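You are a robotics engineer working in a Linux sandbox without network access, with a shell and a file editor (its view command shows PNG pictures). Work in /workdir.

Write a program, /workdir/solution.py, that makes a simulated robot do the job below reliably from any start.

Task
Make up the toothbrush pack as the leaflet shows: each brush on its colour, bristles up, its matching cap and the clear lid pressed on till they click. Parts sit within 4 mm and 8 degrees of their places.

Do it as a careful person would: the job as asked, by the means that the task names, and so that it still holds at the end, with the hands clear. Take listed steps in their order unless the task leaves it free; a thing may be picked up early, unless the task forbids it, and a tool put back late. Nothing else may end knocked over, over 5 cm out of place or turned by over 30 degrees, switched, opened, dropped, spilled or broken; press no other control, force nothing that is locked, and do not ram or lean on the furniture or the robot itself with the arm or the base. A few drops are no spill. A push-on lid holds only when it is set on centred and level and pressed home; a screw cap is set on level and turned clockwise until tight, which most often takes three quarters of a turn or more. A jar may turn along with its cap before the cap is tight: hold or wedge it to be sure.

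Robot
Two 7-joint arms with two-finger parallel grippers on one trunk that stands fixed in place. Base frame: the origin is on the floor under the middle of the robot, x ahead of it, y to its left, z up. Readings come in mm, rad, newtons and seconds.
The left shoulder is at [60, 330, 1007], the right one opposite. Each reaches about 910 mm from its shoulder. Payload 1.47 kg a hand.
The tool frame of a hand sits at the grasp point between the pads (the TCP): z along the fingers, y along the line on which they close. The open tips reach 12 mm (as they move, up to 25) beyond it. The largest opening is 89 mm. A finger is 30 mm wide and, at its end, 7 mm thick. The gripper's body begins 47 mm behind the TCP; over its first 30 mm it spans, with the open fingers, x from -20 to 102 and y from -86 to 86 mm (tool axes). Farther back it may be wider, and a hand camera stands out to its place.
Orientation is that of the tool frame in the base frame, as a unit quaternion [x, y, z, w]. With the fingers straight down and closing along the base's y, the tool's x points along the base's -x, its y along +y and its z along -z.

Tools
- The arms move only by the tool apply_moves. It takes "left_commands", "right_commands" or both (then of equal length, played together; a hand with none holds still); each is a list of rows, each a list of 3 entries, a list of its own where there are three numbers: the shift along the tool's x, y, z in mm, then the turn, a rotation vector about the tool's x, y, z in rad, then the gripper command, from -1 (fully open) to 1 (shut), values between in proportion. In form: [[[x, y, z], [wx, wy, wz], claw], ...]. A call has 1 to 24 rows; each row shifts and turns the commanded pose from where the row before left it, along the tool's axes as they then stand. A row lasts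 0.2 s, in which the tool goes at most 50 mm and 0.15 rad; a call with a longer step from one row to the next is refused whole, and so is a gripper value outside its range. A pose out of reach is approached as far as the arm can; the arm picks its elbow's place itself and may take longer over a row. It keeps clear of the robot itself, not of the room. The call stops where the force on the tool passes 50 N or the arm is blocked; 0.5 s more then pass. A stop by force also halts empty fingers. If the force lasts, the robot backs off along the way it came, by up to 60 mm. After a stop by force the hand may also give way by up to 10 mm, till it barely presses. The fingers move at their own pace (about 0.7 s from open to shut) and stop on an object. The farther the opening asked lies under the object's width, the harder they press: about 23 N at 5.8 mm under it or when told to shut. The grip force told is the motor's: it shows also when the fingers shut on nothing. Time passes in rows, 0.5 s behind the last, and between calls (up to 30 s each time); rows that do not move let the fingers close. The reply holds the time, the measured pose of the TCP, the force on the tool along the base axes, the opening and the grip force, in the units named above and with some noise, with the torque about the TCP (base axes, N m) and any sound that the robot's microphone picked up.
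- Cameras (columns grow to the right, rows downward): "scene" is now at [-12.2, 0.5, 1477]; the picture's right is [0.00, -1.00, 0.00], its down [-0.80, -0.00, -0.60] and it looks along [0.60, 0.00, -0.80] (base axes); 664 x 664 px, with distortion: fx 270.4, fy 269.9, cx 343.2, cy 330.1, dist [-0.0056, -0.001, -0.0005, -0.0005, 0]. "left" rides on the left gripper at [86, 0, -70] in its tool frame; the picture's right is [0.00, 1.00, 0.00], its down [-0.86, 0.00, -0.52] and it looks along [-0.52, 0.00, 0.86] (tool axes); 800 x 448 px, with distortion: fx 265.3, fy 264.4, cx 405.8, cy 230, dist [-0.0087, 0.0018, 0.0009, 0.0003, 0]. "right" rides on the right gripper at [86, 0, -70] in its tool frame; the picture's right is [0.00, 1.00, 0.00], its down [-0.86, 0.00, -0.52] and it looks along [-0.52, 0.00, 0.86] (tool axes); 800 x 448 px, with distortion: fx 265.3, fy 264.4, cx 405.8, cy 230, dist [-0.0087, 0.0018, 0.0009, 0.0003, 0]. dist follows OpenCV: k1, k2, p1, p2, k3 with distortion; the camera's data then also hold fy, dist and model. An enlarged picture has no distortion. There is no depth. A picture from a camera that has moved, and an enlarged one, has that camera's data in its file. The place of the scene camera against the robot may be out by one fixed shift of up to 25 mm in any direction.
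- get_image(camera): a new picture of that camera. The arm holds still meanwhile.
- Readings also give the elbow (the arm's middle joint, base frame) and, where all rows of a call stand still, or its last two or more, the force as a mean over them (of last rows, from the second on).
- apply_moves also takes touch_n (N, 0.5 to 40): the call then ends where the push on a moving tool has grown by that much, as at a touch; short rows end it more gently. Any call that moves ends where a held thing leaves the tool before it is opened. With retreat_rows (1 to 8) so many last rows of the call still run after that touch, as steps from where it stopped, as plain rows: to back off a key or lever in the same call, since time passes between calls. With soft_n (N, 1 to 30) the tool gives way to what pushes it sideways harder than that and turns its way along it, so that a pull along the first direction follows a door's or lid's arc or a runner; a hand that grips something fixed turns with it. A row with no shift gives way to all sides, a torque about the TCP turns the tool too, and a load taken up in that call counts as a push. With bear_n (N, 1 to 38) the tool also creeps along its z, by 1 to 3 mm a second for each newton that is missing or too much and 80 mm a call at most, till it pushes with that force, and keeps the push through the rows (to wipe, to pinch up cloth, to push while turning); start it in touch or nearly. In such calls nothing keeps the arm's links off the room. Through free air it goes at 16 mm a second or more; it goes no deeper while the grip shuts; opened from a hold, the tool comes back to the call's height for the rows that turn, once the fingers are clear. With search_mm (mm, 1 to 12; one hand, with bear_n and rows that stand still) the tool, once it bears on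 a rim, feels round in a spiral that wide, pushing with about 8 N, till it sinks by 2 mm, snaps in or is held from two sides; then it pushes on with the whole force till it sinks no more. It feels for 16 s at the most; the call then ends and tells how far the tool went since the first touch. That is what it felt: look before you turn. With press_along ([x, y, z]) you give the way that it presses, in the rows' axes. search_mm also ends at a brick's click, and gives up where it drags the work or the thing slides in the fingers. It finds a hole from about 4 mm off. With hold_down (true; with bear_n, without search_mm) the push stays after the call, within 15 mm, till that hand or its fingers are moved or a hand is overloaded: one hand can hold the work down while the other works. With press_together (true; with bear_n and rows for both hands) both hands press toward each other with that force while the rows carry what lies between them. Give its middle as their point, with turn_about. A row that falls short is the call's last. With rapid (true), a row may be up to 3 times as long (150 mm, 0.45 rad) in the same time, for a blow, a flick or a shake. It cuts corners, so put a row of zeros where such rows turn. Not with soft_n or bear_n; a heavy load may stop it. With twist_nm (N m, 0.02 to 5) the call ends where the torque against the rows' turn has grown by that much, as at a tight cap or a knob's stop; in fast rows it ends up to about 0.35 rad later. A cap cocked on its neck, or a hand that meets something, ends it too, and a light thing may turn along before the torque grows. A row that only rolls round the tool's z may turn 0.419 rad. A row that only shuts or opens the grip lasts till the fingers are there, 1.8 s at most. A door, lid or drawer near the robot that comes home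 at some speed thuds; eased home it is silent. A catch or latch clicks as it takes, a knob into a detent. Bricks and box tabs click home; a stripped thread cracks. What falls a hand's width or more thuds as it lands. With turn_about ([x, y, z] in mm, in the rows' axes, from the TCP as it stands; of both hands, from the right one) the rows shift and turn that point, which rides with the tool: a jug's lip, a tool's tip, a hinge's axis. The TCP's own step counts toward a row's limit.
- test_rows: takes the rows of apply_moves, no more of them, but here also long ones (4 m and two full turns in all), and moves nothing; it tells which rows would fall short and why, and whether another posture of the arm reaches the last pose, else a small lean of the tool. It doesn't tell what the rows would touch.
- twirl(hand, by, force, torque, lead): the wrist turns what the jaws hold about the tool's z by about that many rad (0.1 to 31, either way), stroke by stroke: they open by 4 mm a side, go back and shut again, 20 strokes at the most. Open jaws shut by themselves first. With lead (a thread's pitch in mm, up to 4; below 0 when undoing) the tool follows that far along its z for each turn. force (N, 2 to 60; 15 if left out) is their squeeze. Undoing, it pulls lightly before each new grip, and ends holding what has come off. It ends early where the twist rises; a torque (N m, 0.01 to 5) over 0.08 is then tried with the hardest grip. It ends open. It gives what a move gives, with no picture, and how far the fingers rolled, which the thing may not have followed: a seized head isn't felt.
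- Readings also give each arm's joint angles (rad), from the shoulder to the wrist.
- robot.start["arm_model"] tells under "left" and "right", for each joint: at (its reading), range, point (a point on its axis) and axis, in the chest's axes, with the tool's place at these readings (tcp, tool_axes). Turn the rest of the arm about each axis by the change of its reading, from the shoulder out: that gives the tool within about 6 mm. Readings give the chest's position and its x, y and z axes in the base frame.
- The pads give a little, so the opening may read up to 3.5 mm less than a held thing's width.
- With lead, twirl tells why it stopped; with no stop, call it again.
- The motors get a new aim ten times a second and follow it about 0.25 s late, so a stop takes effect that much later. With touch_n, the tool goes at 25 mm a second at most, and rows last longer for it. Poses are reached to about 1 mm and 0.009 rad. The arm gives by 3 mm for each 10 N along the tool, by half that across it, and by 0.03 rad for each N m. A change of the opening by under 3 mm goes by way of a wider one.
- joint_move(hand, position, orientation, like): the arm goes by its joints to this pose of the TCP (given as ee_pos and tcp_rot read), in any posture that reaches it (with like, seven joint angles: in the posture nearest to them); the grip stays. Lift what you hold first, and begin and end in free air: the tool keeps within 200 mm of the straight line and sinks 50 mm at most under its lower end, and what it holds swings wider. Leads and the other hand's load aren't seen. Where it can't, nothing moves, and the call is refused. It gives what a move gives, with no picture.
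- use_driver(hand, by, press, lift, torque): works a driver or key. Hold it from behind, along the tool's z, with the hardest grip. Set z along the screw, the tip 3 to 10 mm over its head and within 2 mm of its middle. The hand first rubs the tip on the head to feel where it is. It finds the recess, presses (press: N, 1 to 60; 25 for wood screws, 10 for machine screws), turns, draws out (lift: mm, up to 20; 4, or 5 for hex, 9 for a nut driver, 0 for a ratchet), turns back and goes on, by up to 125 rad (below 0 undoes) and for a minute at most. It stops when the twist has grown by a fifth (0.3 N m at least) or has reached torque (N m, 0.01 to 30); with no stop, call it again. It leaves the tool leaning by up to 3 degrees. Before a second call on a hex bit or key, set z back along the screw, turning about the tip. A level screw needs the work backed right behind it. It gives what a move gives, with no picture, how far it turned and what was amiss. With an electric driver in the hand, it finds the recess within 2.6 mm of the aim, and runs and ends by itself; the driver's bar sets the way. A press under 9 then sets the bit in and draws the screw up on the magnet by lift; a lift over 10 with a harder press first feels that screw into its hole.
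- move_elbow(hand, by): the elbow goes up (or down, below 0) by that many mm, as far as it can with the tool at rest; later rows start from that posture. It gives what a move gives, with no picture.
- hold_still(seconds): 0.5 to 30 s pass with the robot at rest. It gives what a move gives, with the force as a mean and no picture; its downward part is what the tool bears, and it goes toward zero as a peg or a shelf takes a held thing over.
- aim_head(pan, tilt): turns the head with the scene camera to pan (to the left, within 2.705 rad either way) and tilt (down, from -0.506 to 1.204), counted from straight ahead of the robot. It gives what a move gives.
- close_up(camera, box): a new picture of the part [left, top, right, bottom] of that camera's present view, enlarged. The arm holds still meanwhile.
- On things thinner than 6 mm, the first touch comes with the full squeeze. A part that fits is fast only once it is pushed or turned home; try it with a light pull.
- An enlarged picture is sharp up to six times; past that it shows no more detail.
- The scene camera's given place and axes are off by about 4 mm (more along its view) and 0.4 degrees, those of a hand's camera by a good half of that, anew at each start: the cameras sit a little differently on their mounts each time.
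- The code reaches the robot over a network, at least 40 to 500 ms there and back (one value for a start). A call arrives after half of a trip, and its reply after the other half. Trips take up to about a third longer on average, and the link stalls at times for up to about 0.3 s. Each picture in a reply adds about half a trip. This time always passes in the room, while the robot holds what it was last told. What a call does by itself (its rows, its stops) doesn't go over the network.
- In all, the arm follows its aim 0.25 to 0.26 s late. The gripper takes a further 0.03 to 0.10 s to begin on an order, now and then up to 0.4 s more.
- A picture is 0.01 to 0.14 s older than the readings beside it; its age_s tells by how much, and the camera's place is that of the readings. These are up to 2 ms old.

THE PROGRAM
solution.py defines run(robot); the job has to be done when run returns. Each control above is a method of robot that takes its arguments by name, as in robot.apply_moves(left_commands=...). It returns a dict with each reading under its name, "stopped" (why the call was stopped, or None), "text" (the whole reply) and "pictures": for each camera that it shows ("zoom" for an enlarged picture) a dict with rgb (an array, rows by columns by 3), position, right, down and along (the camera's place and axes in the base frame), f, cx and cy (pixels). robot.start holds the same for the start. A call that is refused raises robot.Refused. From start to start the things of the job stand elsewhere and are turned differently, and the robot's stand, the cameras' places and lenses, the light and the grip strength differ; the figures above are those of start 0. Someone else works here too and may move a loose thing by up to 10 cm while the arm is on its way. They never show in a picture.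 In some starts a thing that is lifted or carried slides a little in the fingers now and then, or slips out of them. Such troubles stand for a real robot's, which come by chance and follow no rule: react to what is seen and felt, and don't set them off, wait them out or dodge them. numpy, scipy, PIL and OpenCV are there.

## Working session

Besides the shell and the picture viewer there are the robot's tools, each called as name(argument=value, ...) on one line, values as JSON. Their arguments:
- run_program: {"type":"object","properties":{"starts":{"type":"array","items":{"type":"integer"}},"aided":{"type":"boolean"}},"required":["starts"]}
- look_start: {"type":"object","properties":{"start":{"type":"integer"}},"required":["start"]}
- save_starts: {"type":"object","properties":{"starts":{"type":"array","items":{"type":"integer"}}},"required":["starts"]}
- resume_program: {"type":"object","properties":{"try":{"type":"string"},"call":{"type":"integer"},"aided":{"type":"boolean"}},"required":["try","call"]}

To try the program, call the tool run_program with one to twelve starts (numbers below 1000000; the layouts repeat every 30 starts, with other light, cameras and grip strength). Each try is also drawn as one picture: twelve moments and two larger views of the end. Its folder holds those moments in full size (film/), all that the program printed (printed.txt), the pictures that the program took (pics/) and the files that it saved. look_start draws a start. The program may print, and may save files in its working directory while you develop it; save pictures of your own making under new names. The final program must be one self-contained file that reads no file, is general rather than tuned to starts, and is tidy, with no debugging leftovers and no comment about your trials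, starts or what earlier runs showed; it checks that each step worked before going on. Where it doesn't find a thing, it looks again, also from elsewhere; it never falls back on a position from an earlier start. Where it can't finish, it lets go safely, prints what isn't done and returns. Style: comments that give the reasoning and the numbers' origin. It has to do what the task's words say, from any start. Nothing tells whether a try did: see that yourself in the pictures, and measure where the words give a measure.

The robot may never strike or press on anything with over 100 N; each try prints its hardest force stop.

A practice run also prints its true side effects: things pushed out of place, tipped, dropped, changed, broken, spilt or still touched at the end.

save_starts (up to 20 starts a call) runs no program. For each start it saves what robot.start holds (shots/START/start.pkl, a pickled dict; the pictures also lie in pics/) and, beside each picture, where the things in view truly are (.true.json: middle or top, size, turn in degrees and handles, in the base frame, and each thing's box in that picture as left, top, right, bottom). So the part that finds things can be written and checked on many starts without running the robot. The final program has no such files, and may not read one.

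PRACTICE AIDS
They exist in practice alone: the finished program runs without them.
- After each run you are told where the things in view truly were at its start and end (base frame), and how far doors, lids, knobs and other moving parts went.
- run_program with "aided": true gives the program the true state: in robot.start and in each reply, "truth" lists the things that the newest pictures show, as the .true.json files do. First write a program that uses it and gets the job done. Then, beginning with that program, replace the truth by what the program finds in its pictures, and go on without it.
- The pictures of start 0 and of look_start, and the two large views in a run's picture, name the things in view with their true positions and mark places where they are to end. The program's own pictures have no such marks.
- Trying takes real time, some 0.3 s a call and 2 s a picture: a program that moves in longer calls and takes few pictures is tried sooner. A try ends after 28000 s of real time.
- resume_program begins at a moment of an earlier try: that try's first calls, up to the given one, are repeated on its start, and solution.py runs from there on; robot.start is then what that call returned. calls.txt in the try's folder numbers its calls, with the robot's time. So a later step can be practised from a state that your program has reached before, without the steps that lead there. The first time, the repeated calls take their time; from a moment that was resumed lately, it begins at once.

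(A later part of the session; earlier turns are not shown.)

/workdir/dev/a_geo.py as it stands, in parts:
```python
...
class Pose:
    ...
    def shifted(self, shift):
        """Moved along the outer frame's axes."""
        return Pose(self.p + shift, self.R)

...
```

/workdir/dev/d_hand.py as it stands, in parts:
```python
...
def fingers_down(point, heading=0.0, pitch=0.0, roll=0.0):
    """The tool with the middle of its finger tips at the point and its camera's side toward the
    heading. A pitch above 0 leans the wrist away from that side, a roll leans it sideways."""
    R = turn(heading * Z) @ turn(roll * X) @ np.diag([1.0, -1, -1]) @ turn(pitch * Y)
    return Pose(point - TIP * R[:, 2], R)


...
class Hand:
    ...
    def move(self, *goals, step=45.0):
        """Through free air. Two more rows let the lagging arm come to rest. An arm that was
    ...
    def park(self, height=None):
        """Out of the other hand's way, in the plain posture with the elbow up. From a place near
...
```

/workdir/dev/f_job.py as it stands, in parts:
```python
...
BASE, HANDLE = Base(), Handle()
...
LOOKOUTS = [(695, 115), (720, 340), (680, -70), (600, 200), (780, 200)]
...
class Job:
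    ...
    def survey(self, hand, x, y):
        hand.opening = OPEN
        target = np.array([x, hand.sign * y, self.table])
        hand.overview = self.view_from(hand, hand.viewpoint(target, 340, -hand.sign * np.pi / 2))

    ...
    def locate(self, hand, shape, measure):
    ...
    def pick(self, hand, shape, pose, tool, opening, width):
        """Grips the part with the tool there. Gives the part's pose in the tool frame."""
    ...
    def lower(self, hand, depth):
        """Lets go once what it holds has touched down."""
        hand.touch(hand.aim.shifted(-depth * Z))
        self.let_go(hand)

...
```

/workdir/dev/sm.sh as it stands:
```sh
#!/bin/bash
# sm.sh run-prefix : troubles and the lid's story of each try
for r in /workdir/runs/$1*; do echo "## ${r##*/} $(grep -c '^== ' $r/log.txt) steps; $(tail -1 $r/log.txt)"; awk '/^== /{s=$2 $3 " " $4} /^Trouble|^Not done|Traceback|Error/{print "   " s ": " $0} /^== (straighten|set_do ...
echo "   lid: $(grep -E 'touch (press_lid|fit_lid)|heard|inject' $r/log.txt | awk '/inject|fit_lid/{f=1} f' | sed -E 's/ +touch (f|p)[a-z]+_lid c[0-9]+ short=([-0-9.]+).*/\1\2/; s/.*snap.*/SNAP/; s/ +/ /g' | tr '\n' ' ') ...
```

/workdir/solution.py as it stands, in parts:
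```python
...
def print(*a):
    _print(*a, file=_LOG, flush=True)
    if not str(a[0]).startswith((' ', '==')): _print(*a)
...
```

run_program(starts=[80,81,82,83,84,85,86,87,88,89,90,91], aided=false)

```text
start 80: the program ran to its end; ended at 631 s after 284 calls; force stops 0; side effects: none; picture: runs/044_start80/film.png
truly, at the start (base frame, mm): toothbrush pack base middle [657.0, 31.0, 750.0], turned 30.0 degrees; blue toothbrush middle [684.0, 321.0, 763.0], turned -167.0 degrees; pink toothbrush middle [586.0, 299.0, 763.0], turned -167.0 degrees; green toothbrush middle [732.0, 333.0, 763.0], turned -167.0 degrees; orange toothbrush middle [635.0, 310.0, 763.0], turned -167.0 degrees; blue brush cap middle [658.0, -167.0, 754.0], turned 180.0 degrees; pink brush cap middle [758.0, -167.0, 754.0], turned 180.0 degrees; green brush cap middle [608.0, -167.0, 754.0], turned 180.0 degrees; orange brush cap middle [708.0, -167.0, 754.0], turned 180.0 degrees; pack lid middle [683.0, -284.0, 769.0], turned 0.0 degrees; toothbrush tray middle [660.0, 314.0, 747.0], turned -77.0 degrees
truly, at the end (base frame, mm): toothbrush pack base middle [645.0, 33.0, 750.0], turned -90.0 degrees; blue toothbrush middle [599.0, 32.0, 762.0], turned -180.0 degrees; pink toothbrush middle [629.0, 34.0, 762.0], turned -180.0 degrees; green toothbrush middle [660.0, 34.0, 762.0], turned -180.0 degrees; orange toothbrush middle [691.0, 33.0, 762.0], turned -180.0 degrees; blue brush cap middle [599.0, -46.0, 756.0], turned -179.0 degrees; pink brush cap middle [630.0, -44.0, 756.0], turned -180.0 degrees; green brush cap middle [661.0, -43.0, 756.0], turned -180.0 degrees; orange brush cap middle [692.0, -45.0, 756.0], turned -180.0 degrees;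 pack lid middle [645.0, 33.0, 769.0], turned 91.0 degrees; toothbrush tray middle [660.0, 314.0, 747.0], turned -77.0 degrees; cap tray middle [683.0, -247.0, 747.0], turned -90.0 degrees
The pack is made up.
calls 284 pictures 53 clock 631.0 real 680

start 81: the program ran to its end; ended at 691 s after 308 calls; force stops 0; side effects: none; picture: runs/044_start81/film.png
truly, at the start (base frame, mm): toothbrush pack base middle [601.0, -40.0, 750.0], turned 78.0 degrees; blue toothbrush middle [683.0, 250.0, 763.0], turned -174.0 degrees; pink toothbrush middle [583.0, 240.0, 763.0], turned -174.0 degrees; green toothbrush middle [733.0, 255.0, 763.0], turned -174.0 degrees; orange toothbrush middle [633.0, 245.0, 763.0], turned -174.0 degrees; blue brush cap middle [658.0, -217.0, 754.0], turned -180.0 degrees; pink brush cap middle [758.0, -217.0, 754.0], turned 180.0 degrees; green brush cap middle [608.0, -217.0, 754.0], turned 180.0 degrees; orange brush cap middle [708.0, -217.0, 754.0], turned 180.0 degrees; pack lid middle [683.0, -334.0, 769.0], turned 0.0 degrees; cap tray middle [683.0, -297.0, 747.0], turned -90.0 degrees; blue tray middle [763.0, 783.0, 755.0], turned -90.0 degrees
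truly, at the end (base frame, mm): toothbrush pack base middle [636.0, -26.0, 750.0], turned -89.0 degrees; blue toothbrush middle [590.0, -27.0, 762.0], turned -179.0 degrees; pink toothbrush middle [621.0, -27.0, 762.0], turned -179.0 degrees; green toothbrush middle [652.0, -25.0, 762.0], turned -180.0 degrees; orange toothbrush middle [683.0, -24.0, 762.0], turned -179.0 degrees; blue brush cap middle [591.0, -105.0, 756.0], turned -179.0 degrees; pink brush cap middle [622.0, -104.0, 756.0], turned -179.0 degrees; green brush cap middle [652.0, -103.0, 756.0], turned -180.0 degrees; orange brush cap middle [683.0, -102.0, 756.0], turned -179.0 degrees; pack lid middle [636.0, -26.0, 769.0], turned 91.0 degrees; toothbrush tray middle [658.0, 246.0, 747.0], turned -84.0 degrees; cap tray middle [683.0, -297.0, 747.0], turned -90.0 degrees
The pack is made up.
calls 308 pictures 53 clock 690.9 real 784

start 82: the program ran to its end; ended at 651 s after 284 calls; force stops 0; side effects: none; picture: runs/044_start82/film.png
truly, at the start (base frame, mm): toothbrush pack base middle [691.0, -15.0, 750.0], turned -18.0 degrees; blue toothbrush middle [689.0, 297.0, 763.0], turned -170.0 degrees; pink toothbrush middle [590.0, 281.0, 763.0], turned -170.0 degrees; green toothbrush middle [738.0, 305.0, 763.0], turned -170.0 degrees; orange toothbrush middle [640.0, 289.0, 763.0], turned -170.0 degrees; blue brush cap middle [658.0, -217.0, 754.0], turned 180.0 degrees; pink brush cap middle [758.0, -217.0, 754.0], turned 180.0 degrees; green brush cap middle [608.0, -217.0, 754.0], turned 180.0 degrees; orange brush cap middle [708.0, -217.0, 754.0], turned 180.0 degrees; pack lid middle [683.0, -334.0, 769.0], turned 0.0 degrees; toothbrush tray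 middle [665.0, 291.0, 747.0], turned -80.0 degrees; cap tray middle [683.0, -297.0, 747.0], turned -90.0 degrees
truly, at the end (base frame, mm): toothbrush pack base middle [649.0, 1.0, 750.0], turned -90.0 degrees; blue toothbrush middle [603.0, 1.0, 762.0], turned 180.0 degrees; pink toothbrush middle [634.0, 1.0, 762.0], turned 180.0 degrees; green toothbrush middle [664.0, 2.0, 762.0], turned 179.0 degrees; orange toothbrush middle [695.0, 0.0, 762.0], turned 180.0 degrees; blue brush cap middle [602.0, -76.0, 756.0], turned 180.0 degrees; pink brush cap middle [633.0, -76.0, 756.0], turned 180.0 degrees; green brush cap middle [664.0, -76.0, 756.0], turned 179.0 degrees; orange brush cap middle [695.0, -78.0, 756.0], turned 180.0 degrees; pack lid middle [649.0, 1.0, 769.0], turned 90.0 degrees; toothbrush tray middle [665.0, 291.0, 747.0], turned -80.0 degrees; cap tray middle [683.0, -297.0, 747.0], turned -90.0 degrees
The pack is made up.
calls 284 pictures 53 clock 651.0 real 697

start 83: the program ran to its end; ended at 710 s after 315 calls; force stops 0; side effects: none; picture: runs/044_start83/film.png
truly, at the start (base frame, mm): toothbrush pack base middle [687.0, 28.0, 750.0], turned -175.0 degrees; blue toothbrush middle [753.0, 347.0, 763.0], turned -178.0 degrees; pink toothbrush middle [653.0, 344.0, 763.0], turned -178.0 degrees; green toothbrush middle [803.0, 349.0, 763.0], turned -178.0 degrees; orange toothbrush middle [703.0, 346.0, 763.0], turned -178.0 degrees; blue brush cap middle [708.0, -167.0, 754.0], turned 180.0 degrees; pink brush cap middle [808.0, -167.0, 754.0], turned 180.0 degrees; green brush cap middle [658.0, -167.0, 754.0], turned 180.0 degrees; orange brush cap middle [758.0, -167.0, 754.0], turned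 180.0 degrees; pack lid middle [733.0, -284.0, 769.0], turned 0.0 degrees
truly, at the end (base frame, mm): toothbrush pack base middle [646.0, 50.0, 750.0], turned -90.0 degrees; blue toothbrush middle [599.0, 51.0, 762.0], turned -180.0 degrees; pink toothbrush middle [630.0, 51.0, 762.0], turned 179.0 degrees; green toothbrush middle [661.0, 51.0, 762.0], turned -180.0 degrees; orange toothbrush middle [692.0, 51.0, 762.0], turned -180.0 degrees; blue brush cap middle [599.0, -26.0, 756.0], turned -180.0 degrees; pink brush cap middle [629.0, -27.0, 756.0], turned 179.0 degrees; green brush cap middle [661.0, -27.0, 756.0], turned -180.0 degrees; orange brush cap middle [692.0, -26.0, 756.0], turned -180.0 degrees; pack lid middle [646.0, 50.0, 771.0], turned 90.0 degrees; toothbrush tray middle [728.0, 345.0, 747.0], turned -88.0 degrees; cap tray middle [733.0, -247.0, 747.0], turned -90.0 degrees
Trouble: the base's floor was not felt where it was seen
The pack is made up.
calls 315 pictures 62 clock 710.1 real 826

start 84: the program ran to its end; ended at 735 s after 300 calls; force stops 0; side effects: none; picture: runs/044_start84/film.png
truly, at the start (base frame, mm): toothbrush pack base middle [665.0, -45.0, 750.0], turned -15.0 degrees; blue toothbrush middle [724.0, 258.0, 763.0], turned 179.0 degrees; pink toothbrush middle [625.0, 260.0, 763.0], turned 179.0 degrees; green toothbrush middle [774.0, 257.0, 763.0], turned 179.0 degrees; orange toothbrush middle [675.0, 259.0, 763.0], turned 179.0 degrees; blue brush cap middle [658.0, -217.0, 754.0], turned 180.0 degrees; pink brush cap middle [758.0, -217.0, 754.0], turned 180.0 degrees; green brush cap middle [608.0, -217.0, 754.0], turned 180.0 degrees; orange brush cap middle [708.0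, -217.0, 754.0], turned 180.0 degrees; pack lid middle [683.0, -334.0, 769.0], turned 0.0 degrees; toothbrush tray middle [699.0, 257.0, 747.0], turned -91.0 degrees
truly, at the end (base frame, mm): toothbrush pack base middle [641.0, -26.0, 750.0], turned -91.0 degrees; blue toothbrush middle [594.0, -25.0, 762.0], turned 179.0 degrees; pink toothbrush middle [625.0, -25.0, 762.0], turned 179.0 degrees; green toothbrush middle [656.0, -25.0, 762.0], turned 179.0 degrees; orange toothbrush middle [687.0, -25.0, 762.0], turned 179.0 degrees; blue brush cap middle [593.0, -103.0, 756.0], turned 179.0 degrees; pink brush cap middle [624.0, -102.0, 756.0], turned 179.0 degrees; green brush cap middle [654.0, -103.0, 756.0], turned 179.0 degrees; orange brush cap middle [686.0, -103.0, 756.0], turned 179.0 degrees; pack lid middle [641.0, -26.0, 769.0], turned 89.0 degrees; cap tray middle [683.0, -297.0, 747.0], turned -90.0 degrees; toothbrush tray middle [699.0, 257.0, 747.0], turned -91.0 degrees
The pack is made up.
calls 300 pictures 53 clock 735.1 real 817

start 85: the program ran to its end; ended at 674 s after 285 calls; force stops 0; side effects: none; picture: runs/044_start85/film.png
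truly, at the start (base frame, mm): toothbrush pack base middle [653.0, -68.0, 750.0], turned 7.0 degrees; blue toothbrush middle [715.0, 196.0, 763.0], turned 179.0 degrees; pink toothbrush middle [615.0, 199.0, 763.0], turned 179.0 degrees; green toothbrush middle [765.0, 195.0, 763.0], turned 179.0 degrees; orange toothbrush middle [665.0, 198.0, 763.0], turned 179.0 degrees; blue brush cap middle [658.0, -317.0, 754.0], turned 180.0 degrees; pink brush cap middle [758.0, -317.0, 754.0], turned 180.0 degrees; green brush cap middle [608.0, -317.0, 754.0], turned 180.0 degrees; orange brush cap middle [708.0, -317.0, 754.0], turned 180.0 degrees; pack lid middle [683.0, -434.0, 769.0], turned 0.0 degrees; blue tray middle [763.0, 683.0, 755.0], turned -90.0 degrees
truly, at the end (base frame, mm): toothbrush pack base middle [599.0, -107.0, 750.0], turned -90.0 degrees; blue toothbrush middle [553.0, -107.0, 762.0], turned 180.0 degrees; pink toothbrush middle [584.0, -107.0, 762.0], turned -180.0 degrees; green toothbrush middle [615.0, -107.0, 762.0], turned -180.0 degrees; orange toothbrush middle [646.0, -107.0, 762.0], turned 180.0 degrees; blue brush cap middle [553.0, -185.0, 756.0], turned 180.0 degrees; pink brush cap middle [584.0, -185.0, 756.0], turned -180.0 degrees; green brush cap middle [615.0, -185.0, 756.0], turned -180.0 degrees; orange brush cap middle [646.0, -185.0, 756.0], turned 180.0 degrees; pack lid middle [599.0, -107.0, 769.0], turned 90.0 degrees; cap tray middle [683.0, -397.0, 747.0], turned -90.0 degrees; toothbrush tray middle [690.0, 195.0, 747.0], turned -91.0 degrees
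The pack is made up.
calls 285 pictures 53 clock 673.7 real 772

start 86: the program ran to its end; ended at 707 s after 312 calls; force stops 0; side effects: none; picture: runs/044_start86/film.png
truly, at the start (base frame, mm): toothbrush pack base middle [638.0, 90.0, 750.0], turned 112.0 degrees; blue toothbrush middle [725.0, 375.0, 763.0], turned 167.0 degrees; pink toothbrush middle [628.0, 398.0, 763.0], turned 167.0 degrees; green toothbrush middle [774.0, 364.0, 763.0], turned 167.0 degrees; orange toothbrush middle [677.0, 386.0, 763.0], turned 167.0 degrees; blue brush cap middle [658.0, -117.0, 754.0], turned 180.0 degrees; pink brush cap middle [758.0, -117.0, 754.0], turned 180.0 degrees; green brush cap middle [608.0, -117.0, 754.0], turned 180.0 degrees; orange brush cap middle [708.0, -117.0, 754.0], turned 180.0 degrees; pack lid middle [683.0, -234.0, 769.0], turned 0.0 degrees; toothbrush tray middle [701.0, 379.0, 747.0], turned -103.0 degrees
truly, at the end (base frame, mm): toothbrush pack base middle [649.0, 92.0, 750.0], turned -90.0 degrees; blue toothbrush middle [602.0, 91.0, 762.0], turned 180.0 degrees; pink toothbrush middle [633.0, 92.0, 762.0], turned 180.0 degrees; green toothbrush middle [664.0, 92.0, 762.0], turned 180.0 degrees; orange toothbrush middle [695.0, 92.0, 762.0], turned 180.0 degrees; blue brush cap middle [602.0, 14.0, 756.0], turned 180.0 degrees; pink brush cap middle [632.0, 14.0, 756.0], turned 180.0 degrees; green brush cap middle [663.0, 15.0, 756.0], turned 180.0 degrees; orange brush cap middle [694.0, 14.0, 756.0], turned 180.0 degrees; pack lid middle [649.0, 92.0, 769.0], turned 90.0 degrees; toothbrush tray middle [701.0, 379.0, 747.0], turned -103.0 degrees; cap tray middle [683.0, -197.0, 747.0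], turned -90.0 degrees
The pack is made up.
calls 312 pictures 53 clock 707.2 real 773

start 87: the program ran to its end; ended at 715 s after 313 calls; force stops 0; side effects: none; picture: runs/044_start87/film.png
truly, at the start (base frame, mm): toothbrush pack base middle [690.0, -21.0, 750.0], turned 33.0 degrees; blue toothbrush middle [705.0, 278.0, 763.0], turned 170.0 degrees; pink toothbrush middle [607.0, 295.0, 763.0], turned 170.0 degrees; green toothbrush middle [754.0, 270.0, 763.0], turned 170.0 degrees; orange toothbrush middle [656.0, 287.0, 763.0], turned 170.0 degrees; blue brush cap middle [658.0, -217.0, 754.0], turned 180.0 degrees; pink brush cap middle [758.0, -217.0, 754.0], turned 180.0 degrees; green brush cap middle [608.0, -217.0, 754.0], turned 180.0 degrees; orange brush cap middle [708.0, -217.0, 754.0], turned 180.0 degrees; pack lid middle [683.0, -334.0, 769.0], turned 0.0 degrees; toothbrush tray middle [680.0, 281.0, 747.0], turned -100.0 degrees
truly, at the end (base frame, mm): toothbrush pack base middle [630.0, -29.0, 750.0], turned -90.0 degrees; blue toothbrush middle [583.0, -29.0, 762.0], turned 180.0 degrees; pink toothbrush middle [614.0, -28.0, 762.0], turned 180.0 degrees; green toothbrush middle [645.0, -29.0, 762.0], turned 180.0 degrees; orange toothbrush middle [677.0, -28.0, 762.0], turned 180.0 degrees; blue brush cap middle [583.0, -107.0, 756.0], turned -180.0 degrees; pink brush cap middle [614.0, -105.0, 756.0], turned 180.0 degrees; green brush cap middle [645.0, -106.0, 756.0], turned 180.0 degrees; orange brush cap middle [676.0, -106.0, 756.0], turned 180.0 degrees; pack lid middle [630.0, -29.0, 769.0], turned 90.0 degrees; cap tray middle [683.0, -297.0, 747.0], turned -90.0 degrees; toothbrush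 tray middle [680.0, 281.0, 747.0], turned -100.0 degrees
The pack is made up.
calls 313 pictures 58 clock 715.3 real 828

start 88: the program ran to its end; ended at 660 s after 281 calls; force stops 0; side effects: none; picture: runs/044_start88/film.png
truly, at the start (base frame, mm): toothbrush pack base middle [646.0, -88.0, 750.0], turned -162.0 degrees; blue toothbrush middle [718.0, 200.0, 763.0], turned 169.0 degrees; pink toothbrush middle [620.0, 219.0, 763.0], turned 169.0 degrees; green toothbrush middle [767.0, 191.0, 763.0], turned 169.0 degrees; orange toothbrush middle [669.0, 209.0, 763.0], turned 169.0 degrees; blue brush cap middle [659.0, -349.0, 754.0], turned -165.0 degrees; pink brush cap middle [755.0, -322.0, 754.0], turned -165.0 degrees; green brush cap middle [611.0, -362.0, 754.0], turned -165.0 degrees; orange brush cap middle [707.0, -336.0, 754.0], turned -165.0 degrees; pack lid middle [714.0, -455.0, 769.0], turned 15.0 degrees; toothbrush tray middle [693.0, 203.0, 747.0], turned -101.0 degrees; cap tray middle [704.0, -419.0, 747.0], turned -75.0 degrees
truly, at the end (base frame, mm): toothbrush pack base middle [602.0, -114.0, 750.0], turned -90.0 degrees; blue toothbrush middle [555.0, -114.0, 762.0], turned 180.0 degrees; pink toothbrush middle [586.0, -112.0, 762.0], turned -180.0 degrees; green toothbrush middle [617.0, -113.0, 762.0], turned -180.0 degrees; orange toothbrush middle [648.0, -113.0, 762.0], turned -180.0 degrees; blue brush cap middle [555.0, -192.0, 756.0], turned 180.0 degrees; pink brush cap middle [587.0, -190.0, 756.0], turned -180.0 degrees; green brush cap middle [617.0, -190.0, 756.0], turned -180.0 degrees; orange brush cap middle [648.0, -191.0, 756.0], turned -180.0 degrees; pack lid middle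 [602.0, -114.0, 771.0], turned 90.0 degrees; cap tray middle [704.0, -419.0, 747.0], turned -75.0 degrees; toothbrush tray middle [693.0, 203.0, 747.0], turned -101.0 degrees
The pack is made up.
calls 281 pictures 53 clock 659.6 real 729

start 89: the program ran to its end; ended at 1450 s after 658 calls; force stops 0; side effects: none; picture: runs/044_start89/film.png
truly, at the start (base frame, mm): toothbrush pack base middle [742.0, -13.0, 750.0], turned 107.0 degrees; blue toothbrush middle [726.0, 258.0, 763.0], turned -176.0 degrees; pink toothbrush middle [626.0, 251.0, 763.0], turned -176.0 degrees; green toothbrush middle [776.0, 262.0, 763.0], turned -176.0 degrees; orange toothbrush middle [676.0, 255.0, 763.0], turned -176.0 degrees; blue brush cap middle [658.0, -217.0, 754.0], turned 180.0 degrees; pink brush cap middle [758.0, -217.0, 754.0], turned 180.0 degrees; green brush cap middle [608.0, -217.0, 754.0], turned 180.0 degrees; orange brush cap middle [708.0, -217.0, 754.0], turned 180.0 degrees; pack lid middle [683.0, -334.0, 769.0], turned 0.0 degrees
truly, at the end (base frame, mm): toothbrush pack base middle [683.0, -334.0, 754.0], turned 180.0 degrees; blue toothbrush middle [679.0, -287.0, 766.0], turned 91.0 degrees; pink toothbrush middle [679.0, -318.0, 766.0], turned 90.0 degrees; green toothbrush middle [679.0, -349.0, 766.0], turned 90.0 degrees; orange toothbrush middle [679.0, -380.0, 766.0], turned 90.0 degrees; blue brush cap middle [601.0, -289.0, 760.0], turned 91.0 degrees; pink brush cap middle [601.0, -318.0, 760.0], turned 90.0 degrees; green brush cap middle [601.0, -349.0, 760.0], turned 90.0 degrees; orange brush cap middle [601.0, -380.0, 760.0], turned 90.0 degrees; pack lid middle [683.0, -335.0, 775.0],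 turned 0.0 degrees; cap tray middle [683.0, -297.0, 747.0], turned -90.0 degrees; toothbrush tray middle [701.0, 255.0, 747.0], turned -86.0 degrees
Trouble: the lid did not click
Trouble: the base is nowhere to be seen, right side up
Trouble: the base is nowhere to be seen, right side up
Trouble: the base is nowhere to be seen, right side up
Trouble: the base is nowhere to be seen, right side up
Trouble: the base is nowhere to be seen, right side up
Trouble: the base is nowhere to be seen, right side up
Trouble: the base is nowhere to be seen, right side up
Trouble: the base is nowhere to be seen, right side up
Trouble: the base is nowhere to be seen, right side up
Trouble: the base is nowhere to be seen, right side up
Trouble: the base is nowhere to be seen, right side up
Trouble: the base is nowhere to be seen, right side up
Not done: the lid
calls 658 pictures 138 clock 1450.1 real 1501

start 90: the program ran to its end; ended at 788 s after 315 calls; force stops 0; side effects: none; picture: runs/044_start90/film.png
truly, at the start (base frame, mm): toothbrush pack base middle [698.0, 48.0, 750.0], turned -177.0 degrees; blue toothbrush middle [706.0, 277.0, 763.0], turned -177.0 degrees; pink toothbrush middle [606.0, 271.0, 763.0], turned -177.0 degrees; green toothbrush middle [755.0, 280.0, 763.0], turned -177.0 degrees; orange toothbrush middle [656.0, 274.0, 763.0], turned -177.0 degrees; blue brush cap middle [658.0, -217.0, 754.0], turned 180.0 degrees; pink brush cap middle [758.0, -217.0, 754.0], turned 180.0 degrees; green brush cap middle [608.0, -217.0, 754.0], turned 180.0 degrees; orange brush cap middle [708.0, -217.0, 754.0], turned 180.0 degrees; pack lid middle [683.0, -334.0, 769.0], turned 0.0 degrees; toothbrush tray middle [681.0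, 274.0, 747.0], turned -87.0 degrees
truly, at the end (base frame, mm): toothbrush pack base middle [645.0, -7.0, 750.0], turned -90.0 degrees; blue toothbrush middle [598.0, -8.0, 762.0], turned -180.0 degrees; pink toothbrush middle [629.0, -7.0, 762.0], turned -180.0 degrees; green toothbrush middle [660.0, -8.0, 762.0], turned -180.0 degrees; orange toothbrush middle [691.0, -6.0, 762.0], turned -180.0 degrees; blue brush cap middle [598.0, -86.0, 756.0], turned -180.0 degrees; pink brush cap middle [629.0, -85.0, 756.0], turned -180.0 degrees; green brush cap middle [660.0, -86.0, 756.0], turned -180.0 degrees; orange brush cap middle [691.0, -84.0, 756.0], turned -180.0 degrees; pack lid middle [645.0, -8.0, 771.0], turned 90.0 degrees; cap tray middle [683.0, -297.0, 747.0], turned -90.0 degrees; toothbrush tray middle [681.0, 274.0, 747.0], turned -87.0 degrees
Trouble: the fingers shut to 0.0 mm at the green cap
The pack is made up.
calls 315 pictures 58 clock 788.3 real 859

start 91: the program ran to its end; ended at 1470 s after 630 calls; force stops 0; side effects: none; picture: runs/044_start91/film.png
truly, at the start (base frame, mm): toothbrush pack base middle [604.0, -10.0, 750.0], turned 177.0 degrees; blue toothbrush middle [712.0, 347.0, 763.0], turned 180.0 degrees; pink toothbrush middle [612.0, 348.0, 763.0], turned 180.0 degrees; green toothbrush middle [762.0, 347.0, 763.0], turned 180.0 degrees; orange toothbrush middle [662.0, 348.0, 763.0], turned 180.0 degrees; blue brush cap middle [658.0, -167.0, 754.0], turned 180.0 degrees; pink brush cap middle [758.0, -167.0, 754.0], turned 180.0 degrees; green brush cap middle [608.0, -167.0, 754.0], turned 180.0 degrees; orange brush cap middle [708.0, -167.0, 754.0], turned 180.0 degrees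; pack lid middle [683.0, -284.0, 769.0], turned 0.0 degrees; cap tray middle [683.0, -247.0, 747.0], turned -90.0 degrees; toothbrush tray middle [687.0, 346.0, 747.0], turned -90.0 degrees
truly, at the end (base frame, mm): toothbrush pack base middle [683.0, -284.0, 754.0], turned -180.0 degrees; blue toothbrush middle [679.0, -237.0, 766.0], turned 91.0 degrees; pink toothbrush middle [679.0, -268.0, 766.0], turned 91.0 degrees; green toothbrush middle [679.0, -299.0, 766.0], turned 92.0 degrees; orange toothbrush middle [679.0, -330.0, 766.0], turned 91.0 degrees; blue brush cap middle [601.0, -238.0, 760.0], turned 91.0 degrees; pink brush cap middle [601.0, -269.0, 760.0], turned 91.0 degrees; green brush cap middle [601.0, -301.0, 760.0], turned 91.0 degrees; orange brush cap middle [602.0, -332.0, 760.0], turned 91.0 degrees; pack lid middle [683.0, -284.0, 775.0], turned 0.0 degrees; toothbrush tray middle [687.0, 346.0, 747.0], turned -90.0 degrees; cap tray middle [683.0, -247.0, 747.0], turned -90.0 degrees
Trouble: the lid did not click
Trouble: the base is nowhere to be seen, right side up
Trouble: the base is nowhere to be seen, right side up
Trouble: the base is nowhere to be seen, right side up
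Trouble: the base is nowhere to be seen, right side up
Trouble: the base is nowhere to be seen, right side up
Trouble: the base is nowhere to be seen, right side up
Trouble: the base is nowhere to be seen, right side up
Trouble: the base is nowhere to be seen, right side up
Trouble: the right hand has lost what it held
Trouble: the base is nowhere to be seen, right side up
Trouble: the base is nowhere to be seen, right side up
Trouble: the base is nowhere to be seen, right side up
Not done: the lid
calls 630 pictures 131 clock 1469.4 real 1469
```

```bash
cd /workdir && for s in 89 91; do awk '/^== fit_lid/{f=1} f' runs/044_start$s/log.txt | grep -v 'fit inspect' | head -48 | cut -c1-170; echo; done; dev/sm.sh 044 | cut -c1-200 | grep -v nowhere
```

```text
== fit_lid [] c259 t=565.4
  spot lid ['v2'] [([684.0, -332.0], 0, 0.98), ([759.0, -61.0], -74, 0.71)]
  spot lid ['v52'] [([683.0, -334.0], -180, 0.91)]
  fit measure_lid lid v52 s=0.99 d=[-0.6  0.2 -1.6  0.  -0.  -0.3] at [ 683.3 -333.8  792.3] -179.8  
  touch pick c265 short=-0.1 err=[ 0.5  0.1  0.1 -0.1 -0.1  0.1] gap=40.3 F=[-0.8, -0.3, 0.6]
  shut pick gap=22.0
  fit measure_base base v53 s=0.73 d=[-0.1  0.2 -0.2 -0.   0.   0. ] at [637.7 -21.5 743.7] -90.6  
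  move fit_lid c273 err=[-0.6 -0.7  0.3 -0.2 -0.   0. ] 
  touch fit_lid c274 short=0.7 err=[ 0.1  0.2 -0.7  0.2 -0.   0. ] gap=22.0 F=[0.2, -0.3, -0.2]
  touch fit_lid c275 short=3.0 err=[ 0.7  0.4 -3.   0.   0.   0. ] gap=22.0 F=[-0.2, 0.4, 0.5]
  ! c276 apply_moves None ['heard: snap']
== press_lid [] c278 t=622.6
  touch press_lid c280 short=0.3 err=[-0.7 -0.6 -0.3  0.1 -0.4  0. ] gap=0.1 F=[0.2, 0.2, 0.6]
  touch press_lid c281 short=0.9 err=[-0.5 -0.4 -0.9  0.   0.2  0. ] gap=0.1 F=[-0.1, -0.5, -0.3]
  touch press_lid c284 short=0.4 err=[-0.2 -0.4  0.   0.1 -0.4  0. ] gap=0.1 F=[-0.6, -0.7, 1.4]
  move press_lid c285 err=[-0.6 -0.5  0.4  0.1  0.1  0. ] 
  touch press_lid c287 short=-0.1 err=[ 0.8 -0.2  0.1  0.1 -0.1  0. ] gap=0.1 F=[-0.7, -0.3, 0.6]
  touch press_lid c288 short=-0.5 err=[-0.5  0.6  0.4  0.1  0.1  0. ] gap=0.1 F=[0.8, 0.6, -0.5]
  touch press_lid c289 short=15.6 err=[  0.3   0.1 -15.7  -0.2   0.1   0. ] gap=0.1 F=[-0.6, 0.7, 0.3]
  touch press_lid c290 short=15.5 err=[  1.8   3.7 -15.5  -0.5   0.2   0.2] gap=0.1 F=[-4.5, -3.2, 20.5]
  touch press_lid c294 short=0.3 err=[-0.9  0.4  0.2 -0.2  0.1  0. ] gap=0.1 F=[1.8, 0.2, -0.3]
  move press_lid c295 err=[-0.5  0.1  0.3  0.2 -0.4  0. ] 
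  touch press_lid c297 short=-0.2 err=[ 0.1 -0.1  0.2  0.2  0.1  0.2] gap=0.1 F=[0.7, -0.1, -0.5]
  touch press_lid c298 short=-0.6 err=[ 0.1 -0.3  0.6 -0.3  0.2  0.2] gap=0.1 F=[0.4, 0.2, 1.5]
  touch press_lid c299 short=15.7 err=[  1.5   1.5 -15.8  -0.5   0.   -0.2] gap=0.1 F=[-0.2, 0.5, 0.8]
  touch press_lid c300 short=16.0 err=[  2.8   3.3 -15.6  -0.7   0.1  -0.2] gap=0.1 F=[-6.2, -2.7, 19.8]
  touch press_lid c304 short=-0.6 err=[-0.6  0.2  0.7  0.2  0.3 -0.2] gap=0.1 F=[-0.4, 0.1, -0.4]
  move press_lid c305 err=[-0.4 -0.1 -0.7  0.2 -0.2 -0.2] 
  touch press_lid c307 short=0.1 err=[ 0.1 -0.2 -0.1 -0.1  0.1  0. ] gap=0.1 F=[-0.2, 0.7, 0.4]
  touch press_lid c308 short=-0.1 err=[-0.1 -0.7  0.1  0.1  0.1  0. ] gap=0.1 F=[-0.2, 0.7, 0.5]
  touch press_lid c309 short=15.7 err=[  1.8   1.8 -15.8  -0.6   0.1   0. ] gap=0.1 F=[-0.6, 0.4, 1.0]
  touch press_lid c310 short=15.9 err=[  2.4   3.6 -15.5  -0.9   0.2   0.2] gap=0.1 F=[-5.6, -2.8, 20.6]
  touch press_lid c314 short=0.3 err=[-0.2  0.1  0.8  0.1 -0.4  0. ] gap=0.1 F=[0.0, -0.9, 0.3]
  move press_lid c315 err=[ 1.4 -0.6  0.6 -0.1  0.2  0. ] 
  touch press_lid c317 short=1.0 err=[ 0.8  0.3 -1.1 -0.1  0.1  0. ] gap=0.1 F=[-0.2, 0.4, 0.7]
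  touch press_lid c318 short=-0.2 err=[ 0.6  0.7  0.2  0.1 -0.4  0.2] gap=0.1 F=[0.4, -0.6, 0.8]
  touch press_lid c319 short=15.6 err=[  0.6   1.4 -15.6  -0.2   0.1   0. ] gap=0.1 F=[-0.6, 0.3, 0.7]
  touch press_lid c320 short=15.4 err=[  0.6   1.6 -15.4  -0.4   0.2   0. ] gap=0.1 F=[-6.1, -3.4, 21.4]
Trouble: the lid did not click
== fit_lid [] c325 t=728.6
  spot lid ['v54'] [([642.0, -18.0], 90, 0.85), ([664.0, -47.0], -12, 0.49)]
  fit measure_lid lid v54 s=0.99 d=[-0.6  1.3  1.6 -0.   0.  -1.1] at [640.7 -18.6 795.5] 88.9  
  fit measure_lid lid v54 s=0.17 d=[ 0.6  0.5  1.7  0.  -0.   3.3] at [665.  -46.2 795.6] -9.1  
  fit measure_lid lid v54 s=0.21 d=[-1.   1.   6.3 -0.   0.   0.7] at [616.8 -35.2 800.2] 168.7  
  touch pick c329 short=-0.1 err=[-0.1  0.8  0.1  0.2  0.1 -0.2] gap=39.8 F=[0.4, -0.1, 0.8]
  shut pick gap=22.0
  fit measure_base base v55 s=0.08 d=[ 6.8 -3.4 -0.  -0.   0.   0.6] at [634.3 -28.2 743.9] -90.0  
  spot base ['v1'] [([742.0, -12.0], 107, 0.96)]

== fit_lid [] c249 t=588.5
  spot lid ['v2'] [([683.0, -283.0], 0, 0.99), ([766.0, -246.0], 85, 0.58)]
  spot lid ['v52'] [([683.0, -284.0], 180, 0.85)]
  fit measure_lid lid v52 s=0.92 d=[-0.2  0.4 -2.6  0.   0.   0.1] at [ 683.2 -283.9  791.4] -179.9  
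  touch pick c255 short=0.6 err=[-0.7  0.1 -0.7 -0.  -0.3 -0. ] gap=40.3 F=[0.2, -1.1, 0.5]
  shut pick gap=22.0
  fit measure_base base v53 s=0.67 d=[-0.   0.1 -0.1 -0.   0.  -0. ] at [646.6  57.2 743.9] -89.8  
  move fit_lid c263 err=[ 0.3 -0.4 -0.2 -0.2 -0.  -0.3] 
  touch fit_lid c264 short=-1.0 err=[-1.6 -0.6  0.8  0.3  0.   0.3] gap=22.0 F=[0.1, 0.8, -1.1]
  touch fit_lid c265 short=5.7 err=[ 0.7 -0.2 -5.7  0.3 -0.2  0. ] gap=22.0 F=[-0.3, -0.4, -1.6]
  ! c267 apply_moves None ['heard: snap']
== press_lid [] c268 t=643.5
  touch press_lid c274 short=-1.1 err=[ 0.4 -0.9  1.1  0.2  0.   0. ] gap=0.2 F=[0.4, 1.0, -0.1]
  touch press_lid c275 short=0.4 err=[ 0.6  0.6 -0.4  0.   0.   0. ] gap=0.2 F=[0.3, 0.0, -0.3]
  touch press_lid c276 short=15.6 err=[ -0.8   2.8 -15.6  -0.5  -0.2   0. ] gap=0.2 F=[-0.4, 0.7, 1.2]
  touch press_lid c277 short=15.8 err=[ -1.1   3.3 -15.4  -0.9  -0.2   0. ] gap=0.2 F=[-4.9, 3.7, 21.6]
  touch press_lid c281 short=0.3 err=[-0.  -0.3  0.3 -0.2 -0.1  0. ] gap=0.2 F=[-1.0, -0.3, -0.3]
  move press_lid c282 err=[ 0.2  0.7 -0.8  0.2 -0.1  0. ] 
  touch press_lid c284 short=0.1 err=[-0.7  1.4 -0.2  0.2 -0.2  0. ] gap=0.2 F=[0.3, 0.3, 0.0]
  touch press_lid c285 short=0.4 err=[-0.2  0.2 -0.4  0.  -0.2  0. ] gap=0.2 F=[0.4, -0.4, 0.2]
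  touch press_lid c286 short=15.6 err=[ -1.3   1.5 -15.6  -0.3   0.2  -0.1] gap=0.2 F=[0.1, 0.2, -0.3]
  touch press_lid c287 short=15.5 err=[ -1.3   1.7 -15.4  -0.6  -0.1  -0.1] gap=0.2 F=[-5.2, 0.8, 19.9]
  touch press_lid c291 short=0.9 err=[-0.7  0.9 -0.3 -0.2 -0.1  0. ] gap=0.2 F=[0.1, -0.1, -0.1]
  move press_lid c292 err=[ 0.1 -0.4  0.1 -0.2 -0.1  0. ] 
  touch press_lid c294 short=-0.2 err=[ 0.2  0.2  0.2  0.2 -0.2  0. ] gap=0.2 F=[0.4, -0.1, 0.4]
  touch press_lid c295 short=0.9 err=[-0.6 -0.4 -0.9 -0.3  0.3  0. ] gap=0.2 F=[0.5, 0.5, -0.6]
  touch press_lid c298 short=0.9 err=[ 0.9  1.4  0.4  0.2 -0.2  0.1] gap=0.2 F=[-0.6, 0.5, 0.0]
  move press_lid c299 err=[-0.7  0.1  0.8 -0.3  0.3  0.1] 
  touch press_lid c301 short=-0.4 err=[-0.1  0.3  0.4 -0.1  0.2  0. ] gap=0.2 F=[-1.6, -0.4, 0.6]
  touch press_lid c302 short=-0.4 err=[ 0.   0.4  0.4 -0.1  0.2  0. ] gap=0.2 F=[0.3, 0.9, 0.4]
  touch press_lid c303 short=15.6 err=[ -1.    2.6 -15.6  -0.5  -0.2   0. ] gap=0.2 F=[0.2, 0.4, 1.0]
  touch press_lid c304 short=15.9 err=[ -1.7   3.6 -15.5  -0.6  -0.    0. ] gap=0.2 F=[-5.5, 1.6, 20.2]
  touch press_lid c308 short=1.1 err=[-1.1 -0.1  0.6  0.2  0.2  0. ] gap=0.2 F=[0.1, -0.4, 0.0]
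  move press_lid c309 err=[-0.1 -0.7  0.8 -0.4 -0.2 -0.1] 
  touch press_lid c311 short=-0.1 err=[ 0.3 -0.   0.1  0.1  0.2  0. ] gap=0.2 F=[-0.1, 0.1, 0.8]
  touch press_lid c312 short=-0.6 err=[-0.3 -0.1  0.6  0.2 -0.3  0. ] gap=0.2 F=[0.0, 0.2, 0.3]
  touch press_lid c313 short=15.5 err=[ -1.1   3.  -15.5  -0.5  -0.2  -0.1] gap=0.2 F=[-0.3, -0.6, 1.6]
  touch press_lid c314 short=15.7 err=[ -1.4   3.4 -15.3  -0.8  -0.2  -0.1] gap=0.2 F=[-5.6, 2.1, 21.5]
Trouble: the lid did not click
== fit_lid [] c319 t=774.4
  spot lid ['v54'] [([649.0, 60.0], -90, 0.71)]
  fit measure_lid lid v54 s=0.99 d=[ 0.8 -0.   1.3  0.   0.   0.6] at [648.5  59.5 795.3] -89.4  
  touch pick c323 short=-0.1 err=[ 0.3 -1.9  0.1  0.3  0.1  0.2] gap=39.4 F=[0.2, -0.4, -0.3]
  shut pick gap=22.3
  fit measure_base base v55 s=0.00 d=[0. 0. 0. 0. 0. 0.] at [646.6  57.2 744. ] -89.8  
  spot base ['v1'] []
  spot base ['v56'] []
  spot base ['v57'] []

## 044_start80 15 steps; calls 284 pictures 53 clock 631.0 real 680
   lid: f-0.2 f3.2 p0.6 p-0.3 SNAP p14.5 
## 044_start81 15 steps; calls 308 pictures 53 clock 690.9 real 784
   lid: f0.3 f7.3 p-1.3 p2.7 p0.3 p-0.5 p1.1 p-1.4 p-1.3 p-0.2 SNAP p14.9 
## 044_start82 15 steps; calls 284 pictures 53 clock 651.0 real 697
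   lid: f0.3 f2.8 p0.6 p0.3 SNAP p14.5 
## 044_start83 18 steps; calls 315 pictures 62 clock 710.1 real 826
   feel_floor[] c20: Trouble: the base's floor was not felt where it was seen
   == straighten ['blue'] c211 t=462.5
   lid: f-0.4 f3.1 p0.2 p0.3 SNAP p15.5 
## 044_start84 15 steps; calls 300 pictures 53 clock 735.1 real 817
   lid: f0.1 f8.9 p-1.1 p2.0 p0.3 p-0.3 p2.4 p-0.1 p0.4 p1.9 p-0.1 p0.1 p0.5 SNAP p14.8 
## 044_start85 15 steps; calls 285 pictures 53 clock 673.7 real 772
   lid: f0.0 f6.5 p0.8 p0.4 SNAP p14.6 
## 044_start86 15 steps; calls 312 pictures 53 clock 707.2 real 773
   lid: f-0.5 f7.6 p0.0 p2.3 p0.9 p0.9 p2.3 p0.3 p-0.5 p2.2 p-0.5 p0.4 p2.1 p0.2 p-0.7 p-0.4 SNAP p14.5 
## 044_start87 15 steps; calls 313 pictures 58 clock 715.3 real 828
   lid: f-0.0 f9.4 p0.4 p2.7 p-0.2 p0.3 p1.8 p-1.1 p0.2 p0.3 SNAP p15.1 
## 044_start88 15 steps; calls 281 pictures 53 clock 659.6 real 729
   lid: f1.0 f2.9 p-0.3 SNAP p-0.1 p15.9 
## 044_start89 39 steps; calls 658 pictures 138 clock 1450.1 real 1501
   press_lid[] c278: Trouble: the lid did not click
   == set_down [] c348 t=784.1
   == set_down [] c375 t=844.3
   == set_down [] c402 t=902.2
   == set_down [] c429 t=961.6
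   == set_down [] c457 t=1022.4
   == set_down [] c485 t=1081.1
   == set_down [] c512 t=1137.9
   == set_down [] c539 t=1196.0
   == set_down [] c566 t=1255.2
   == set_down [] c594 t=1315.6
   == set_down [] c621 t=1374.4
   == set_down [] c648 t=1431.9
   set_down[] c648: Not done: the lid
   lid: f0.7 f3.0 SNAP p0.3 p0.9 p0.4 p-0.1 p-0.5 p15.6 p15.5 p0.3 p-0.2 p-0.6 p15.7 p16.0 p-0.6 p0.1 p-0.1 p15.7 p15.9 p0.3 p1.0 p-0.2 p15.6 p15.4 
## 044_start90 16 steps; calls 315 pictures 58 clock 788.3 real 859
   fit_cap['green'] c190: Trouble: the fingers shut to 0.0 mm at the green cap
   fit_cap['green'] c214  grip [10.  -2.   0.5] (np.float64(16.5), True)
   lid: f0.7 f4.0 p-0.6 p0.8 p0.4 p0.0 p0.5 SNAP p16.0 
## 044_start91 38 steps; calls 630 pictures 131 clock 1469.4 real 1469
   press_lid[] c268: Trouble: the lid did not click
   == set_down [] c339 t=822.8
   == set_down [] c367 t=885.3
   == set_down [] c394 t=945.1
   == set_down [] c421 t=1004.6
   == set_down [] c448 t=1064.6
   == set_down [] c475 t=1124.1
   == set_down [] c502 t=1182.8
   == set_down [] c529 t=1241.9
   fit_lid[] c538: Trouble: the right hand has lost what it held
   == set_down [] c565 t=1325.7
   == set_down [] c592 t=1386.7
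   == set_down [] c620 t=1448.8
   set_down[] c620: Not done: the lid
   lid: f-1.0 f5.7 SNAP p-1.1 p0.4 p15.6 p15.8 p0.3 p0.1 p0.4 p15.6 p15.5 p0.9 p-0.2 p0.9 p0.9 p-0.4 p-0.4 p15.6 p15.9 p1.1 p-0.1 p-0.6 p15.5 p15.7 
```

```bash
cd /workdir && cat dev/a_geo.py dev/b_view.py dev/c_model.py dev/d_hand.py dev/f_job.py > solution.py && cat >> solution.py <<'EOF'

import pickle
def run(robot):
    s0 = pickle.load(open('/workdir/shots/29/start.pkl', 'rb'))
    robot.start.update(robot.hold_still(seconds=0.5))
    for k in ('pictures', 'arm_model'): robot.start[k] = s0[k]
    job = Job(robot)
    for h in job.hands: h.park(job.clear + 30)
    h = job.right
    job.survey(h, *LOOKOUTS[0])
    pose = job.locate(h, HANDLE, job.measure_lid)
    def load(tag): print(tag, [robot.hold_still(seconds=s)['right_ft_force'] for s in (1, 1, 2, 2, 4, 4)])
    load('free')
    job.pick(h, HANDLE, pose, fingers_down(pose(-14.5 * Z), pose.yaw), 40, 22)
    load('gripped')
    h.move(h.aim.shifted(8 * Z), step=3)
    load('lifted')
    job.lower(h, 12)
    load('free')
EOF
```

```text
(no output)
```

resume_program(try="044_start89", call=324)

```text
start 89: the program ran to its end; ended at 831 s after 41 calls; force stops 0; side effects: none; picture: runs/045_start89/film.png
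truly, at the start (base frame, mm): toothbrush pack base middle [742.0, -13.0, 750.0], turned 107.0 degrees; blue toothbrush middle [726.0, 258.0, 763.0], turned -176.0 degrees; pink toothbrush middle [626.0, 251.0, 763.0], turned -176.0 degrees; green toothbrush middle [776.0, 262.0, 763.0], turned -176.0 degrees; orange toothbrush middle [676.0, 255.0, 763.0], turned -176.0 degrees; blue brush cap middle [658.0, -217.0, 754.0], turned 180.0 degrees; pink brush cap middle [758.0, -217.0, 754.0], turned 180.0 degrees; green brush cap middle [608.0, -217.0, 754.0], turned 180.0 degrees; orange brush cap middle [708.0, -217.0, 754.0], turned 180.0 degrees; pack lid middle [683.0, -334.0, 769.0], turned 0.0 degrees
truly, at the end (base frame, mm): toothbrush pack base middle [639.0, -20.0, 750.0], turned -91.0 degrees; blue toothbrush middle [592.0, -22.0, 762.0], turned 179.0 degrees; pink toothbrush middle [623.0, -21.0, 762.0], turned 179.0 degrees; green toothbrush middle [655.0, -22.0, 762.0], turned 179.0 degrees; orange toothbrush middle [685.0, -22.0, 762.0], turned 179.0 degrees; blue brush cap middle [591.0, -99.0, 756.0], turned 179.0 degrees; pink brush cap middle [622.0, -99.0, 756.0], turned 179.0 degrees; green brush cap middle [653.0, -99.0, 756.0], turned 179.0 degrees; orange brush cap middle [684.0, -100.0, 756.0], turned 179.0 degrees; pack lid middle [640.0, -20.0, 771.0], turned 89.0 degrees; toothbrush tray middle [701.0, 255.0, 747.0], turned -86.0 degrees; cap tray middle [683.0, -297.0, 747.0], turned -90.0 degrees; toothbrush pack leaflet middle [979.0, -34.0, 873.0], turned -91.0 degrees
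free [[-0.2, -0.9, 0.8], [-0.5, -0.1, 0.1], [-0.1, 0.1, 0.5], [-1.2, 0.5, -0.4], [-0.2, 0.3, 0.0], [-0.5, 0.0, -0.1]]
gripped [[0.9, -0.2, 1.8], [-0.1, 0.7, 3.0], [1.0, -0.3, 2.4], [0.0, 0.8, 2.9], [-0.1, -0.3, 3.0], [-0.5, 0.0, 2.9]]
lifted [[-0.4, 0.5, -2.2], [-0.3, -0.4, -2.2], [-0.7, -0.4, -2.2], [0.0, -0.5, -3.2], [-1.4, -0.1, -2.1], [0.0, 0.5, -1.7]]
free [[-0.3, -0.7, -0.7], [-0.8, 0.3, 0.4], [-0.2, -0.3, 0.0], [0.1, 0.0, -0.5], [-0.2, 0.5, 0.2], [0.6, 0.5, 0.7]]
```

resume_program(try="044_start89", call=259)

```text
start 89: the program ran to its end; ended at 683 s after 45 calls; force stops 0; side effects: none; picture: runs/046_start89/film.png
truly, at the start (base frame, mm): toothbrush pack base middle [742.0, -13.0, 750.0], turned 107.0 degrees; blue toothbrush middle [726.0, 258.0, 763.0], turned -176.0 degrees; pink toothbrush middle [626.0, 251.0, 763.0], turned -176.0 degrees; green toothbrush middle [776.0, 262.0, 763.0], turned -176.0 degrees; orange toothbrush middle [676.0, 255.0, 763.0], turned -176.0 degrees; blue brush cap middle [658.0, -217.0, 754.0], turned 180.0 degrees; pink brush cap middle [758.0, -217.0, 754.0], turned 180.0 degrees; green brush cap middle [608.0, -217.0, 754.0], turned 180.0 degrees; orange brush cap middle [708.0, -217.0, 754.0], turned 180.0 degrees; pack lid middle [683.0, -334.0, 769.0], turned 0.0 degrees
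truly, at the end (base frame, mm): toothbrush pack base middle [638.0, -21.0, 750.0], turned -91.0 degrees; blue toothbrush middle [591.0, -21.0, 762.0], turned 179.0 degrees; pink toothbrush middle [622.0, -20.0, 762.0], turned 179.0 degrees; green toothbrush middle [653.0, -21.0, 762.0], turned 179.0 degrees; orange toothbrush middle [684.0, -21.0, 762.0], turned 179.0 degrees; blue brush cap middle [590.0, -98.0, 756.0], turned 179.0 degrees; pink brush cap middle [621.0, -98.0, 756.0], turned 179.0 degrees; green brush cap middle [652.0, -99.0, 756.0], turned 179.0 degrees; orange brush cap middle [683.0, -98.0, 756.0], turned 179.0 degrees; pack lid middle [683.0, -334.0, 769.0], turned 0.0 degrees; cap tray middle [683.0, -297.0, 747.0], turned -90.0 degrees; toothbrush tray middle [701.0, 255.0, 747.0], turned -86.0 degrees; toothbrush pack leaflet middle [979.0, -34.0, 873.0], turned -91.0 degrees
free [[0.2, -0.4, 0.8], [-0.1, 0.8, 0.0], [-0.5, -0.3, -0.3], [0.2, 0.4, -0.2], [0.1, 0.1, -0.6], [0.1, -0.1, -0.4]]
gripped [[0.4, -0.4, 3.4], [0.7, 0.0, 1.4], [0.6, -0.2, 1.8], [-1.9, 0.0, 3.1], [-2.2, 0.1, 3.0], [2.1, -0.9, 1.3]]
lifted [[0.0, -0.8, -1.4], [-0.9, -0.4, -0.6], [-0.6, 0.0, -0.3], [-0.2, 0.2, -0.5], [-0.6, 0.0, -0.1], [-0.7, -0.1, 0.0]]
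free [[0.1, 0.2, 0.9], [-0.1, 0.4, 0.9], [0.3, 0.6, -0.3], [-0.6, -0.3, -0.5], [0.2, 0.1, -0.2], [0.8, -0.2, 0.7]]
```

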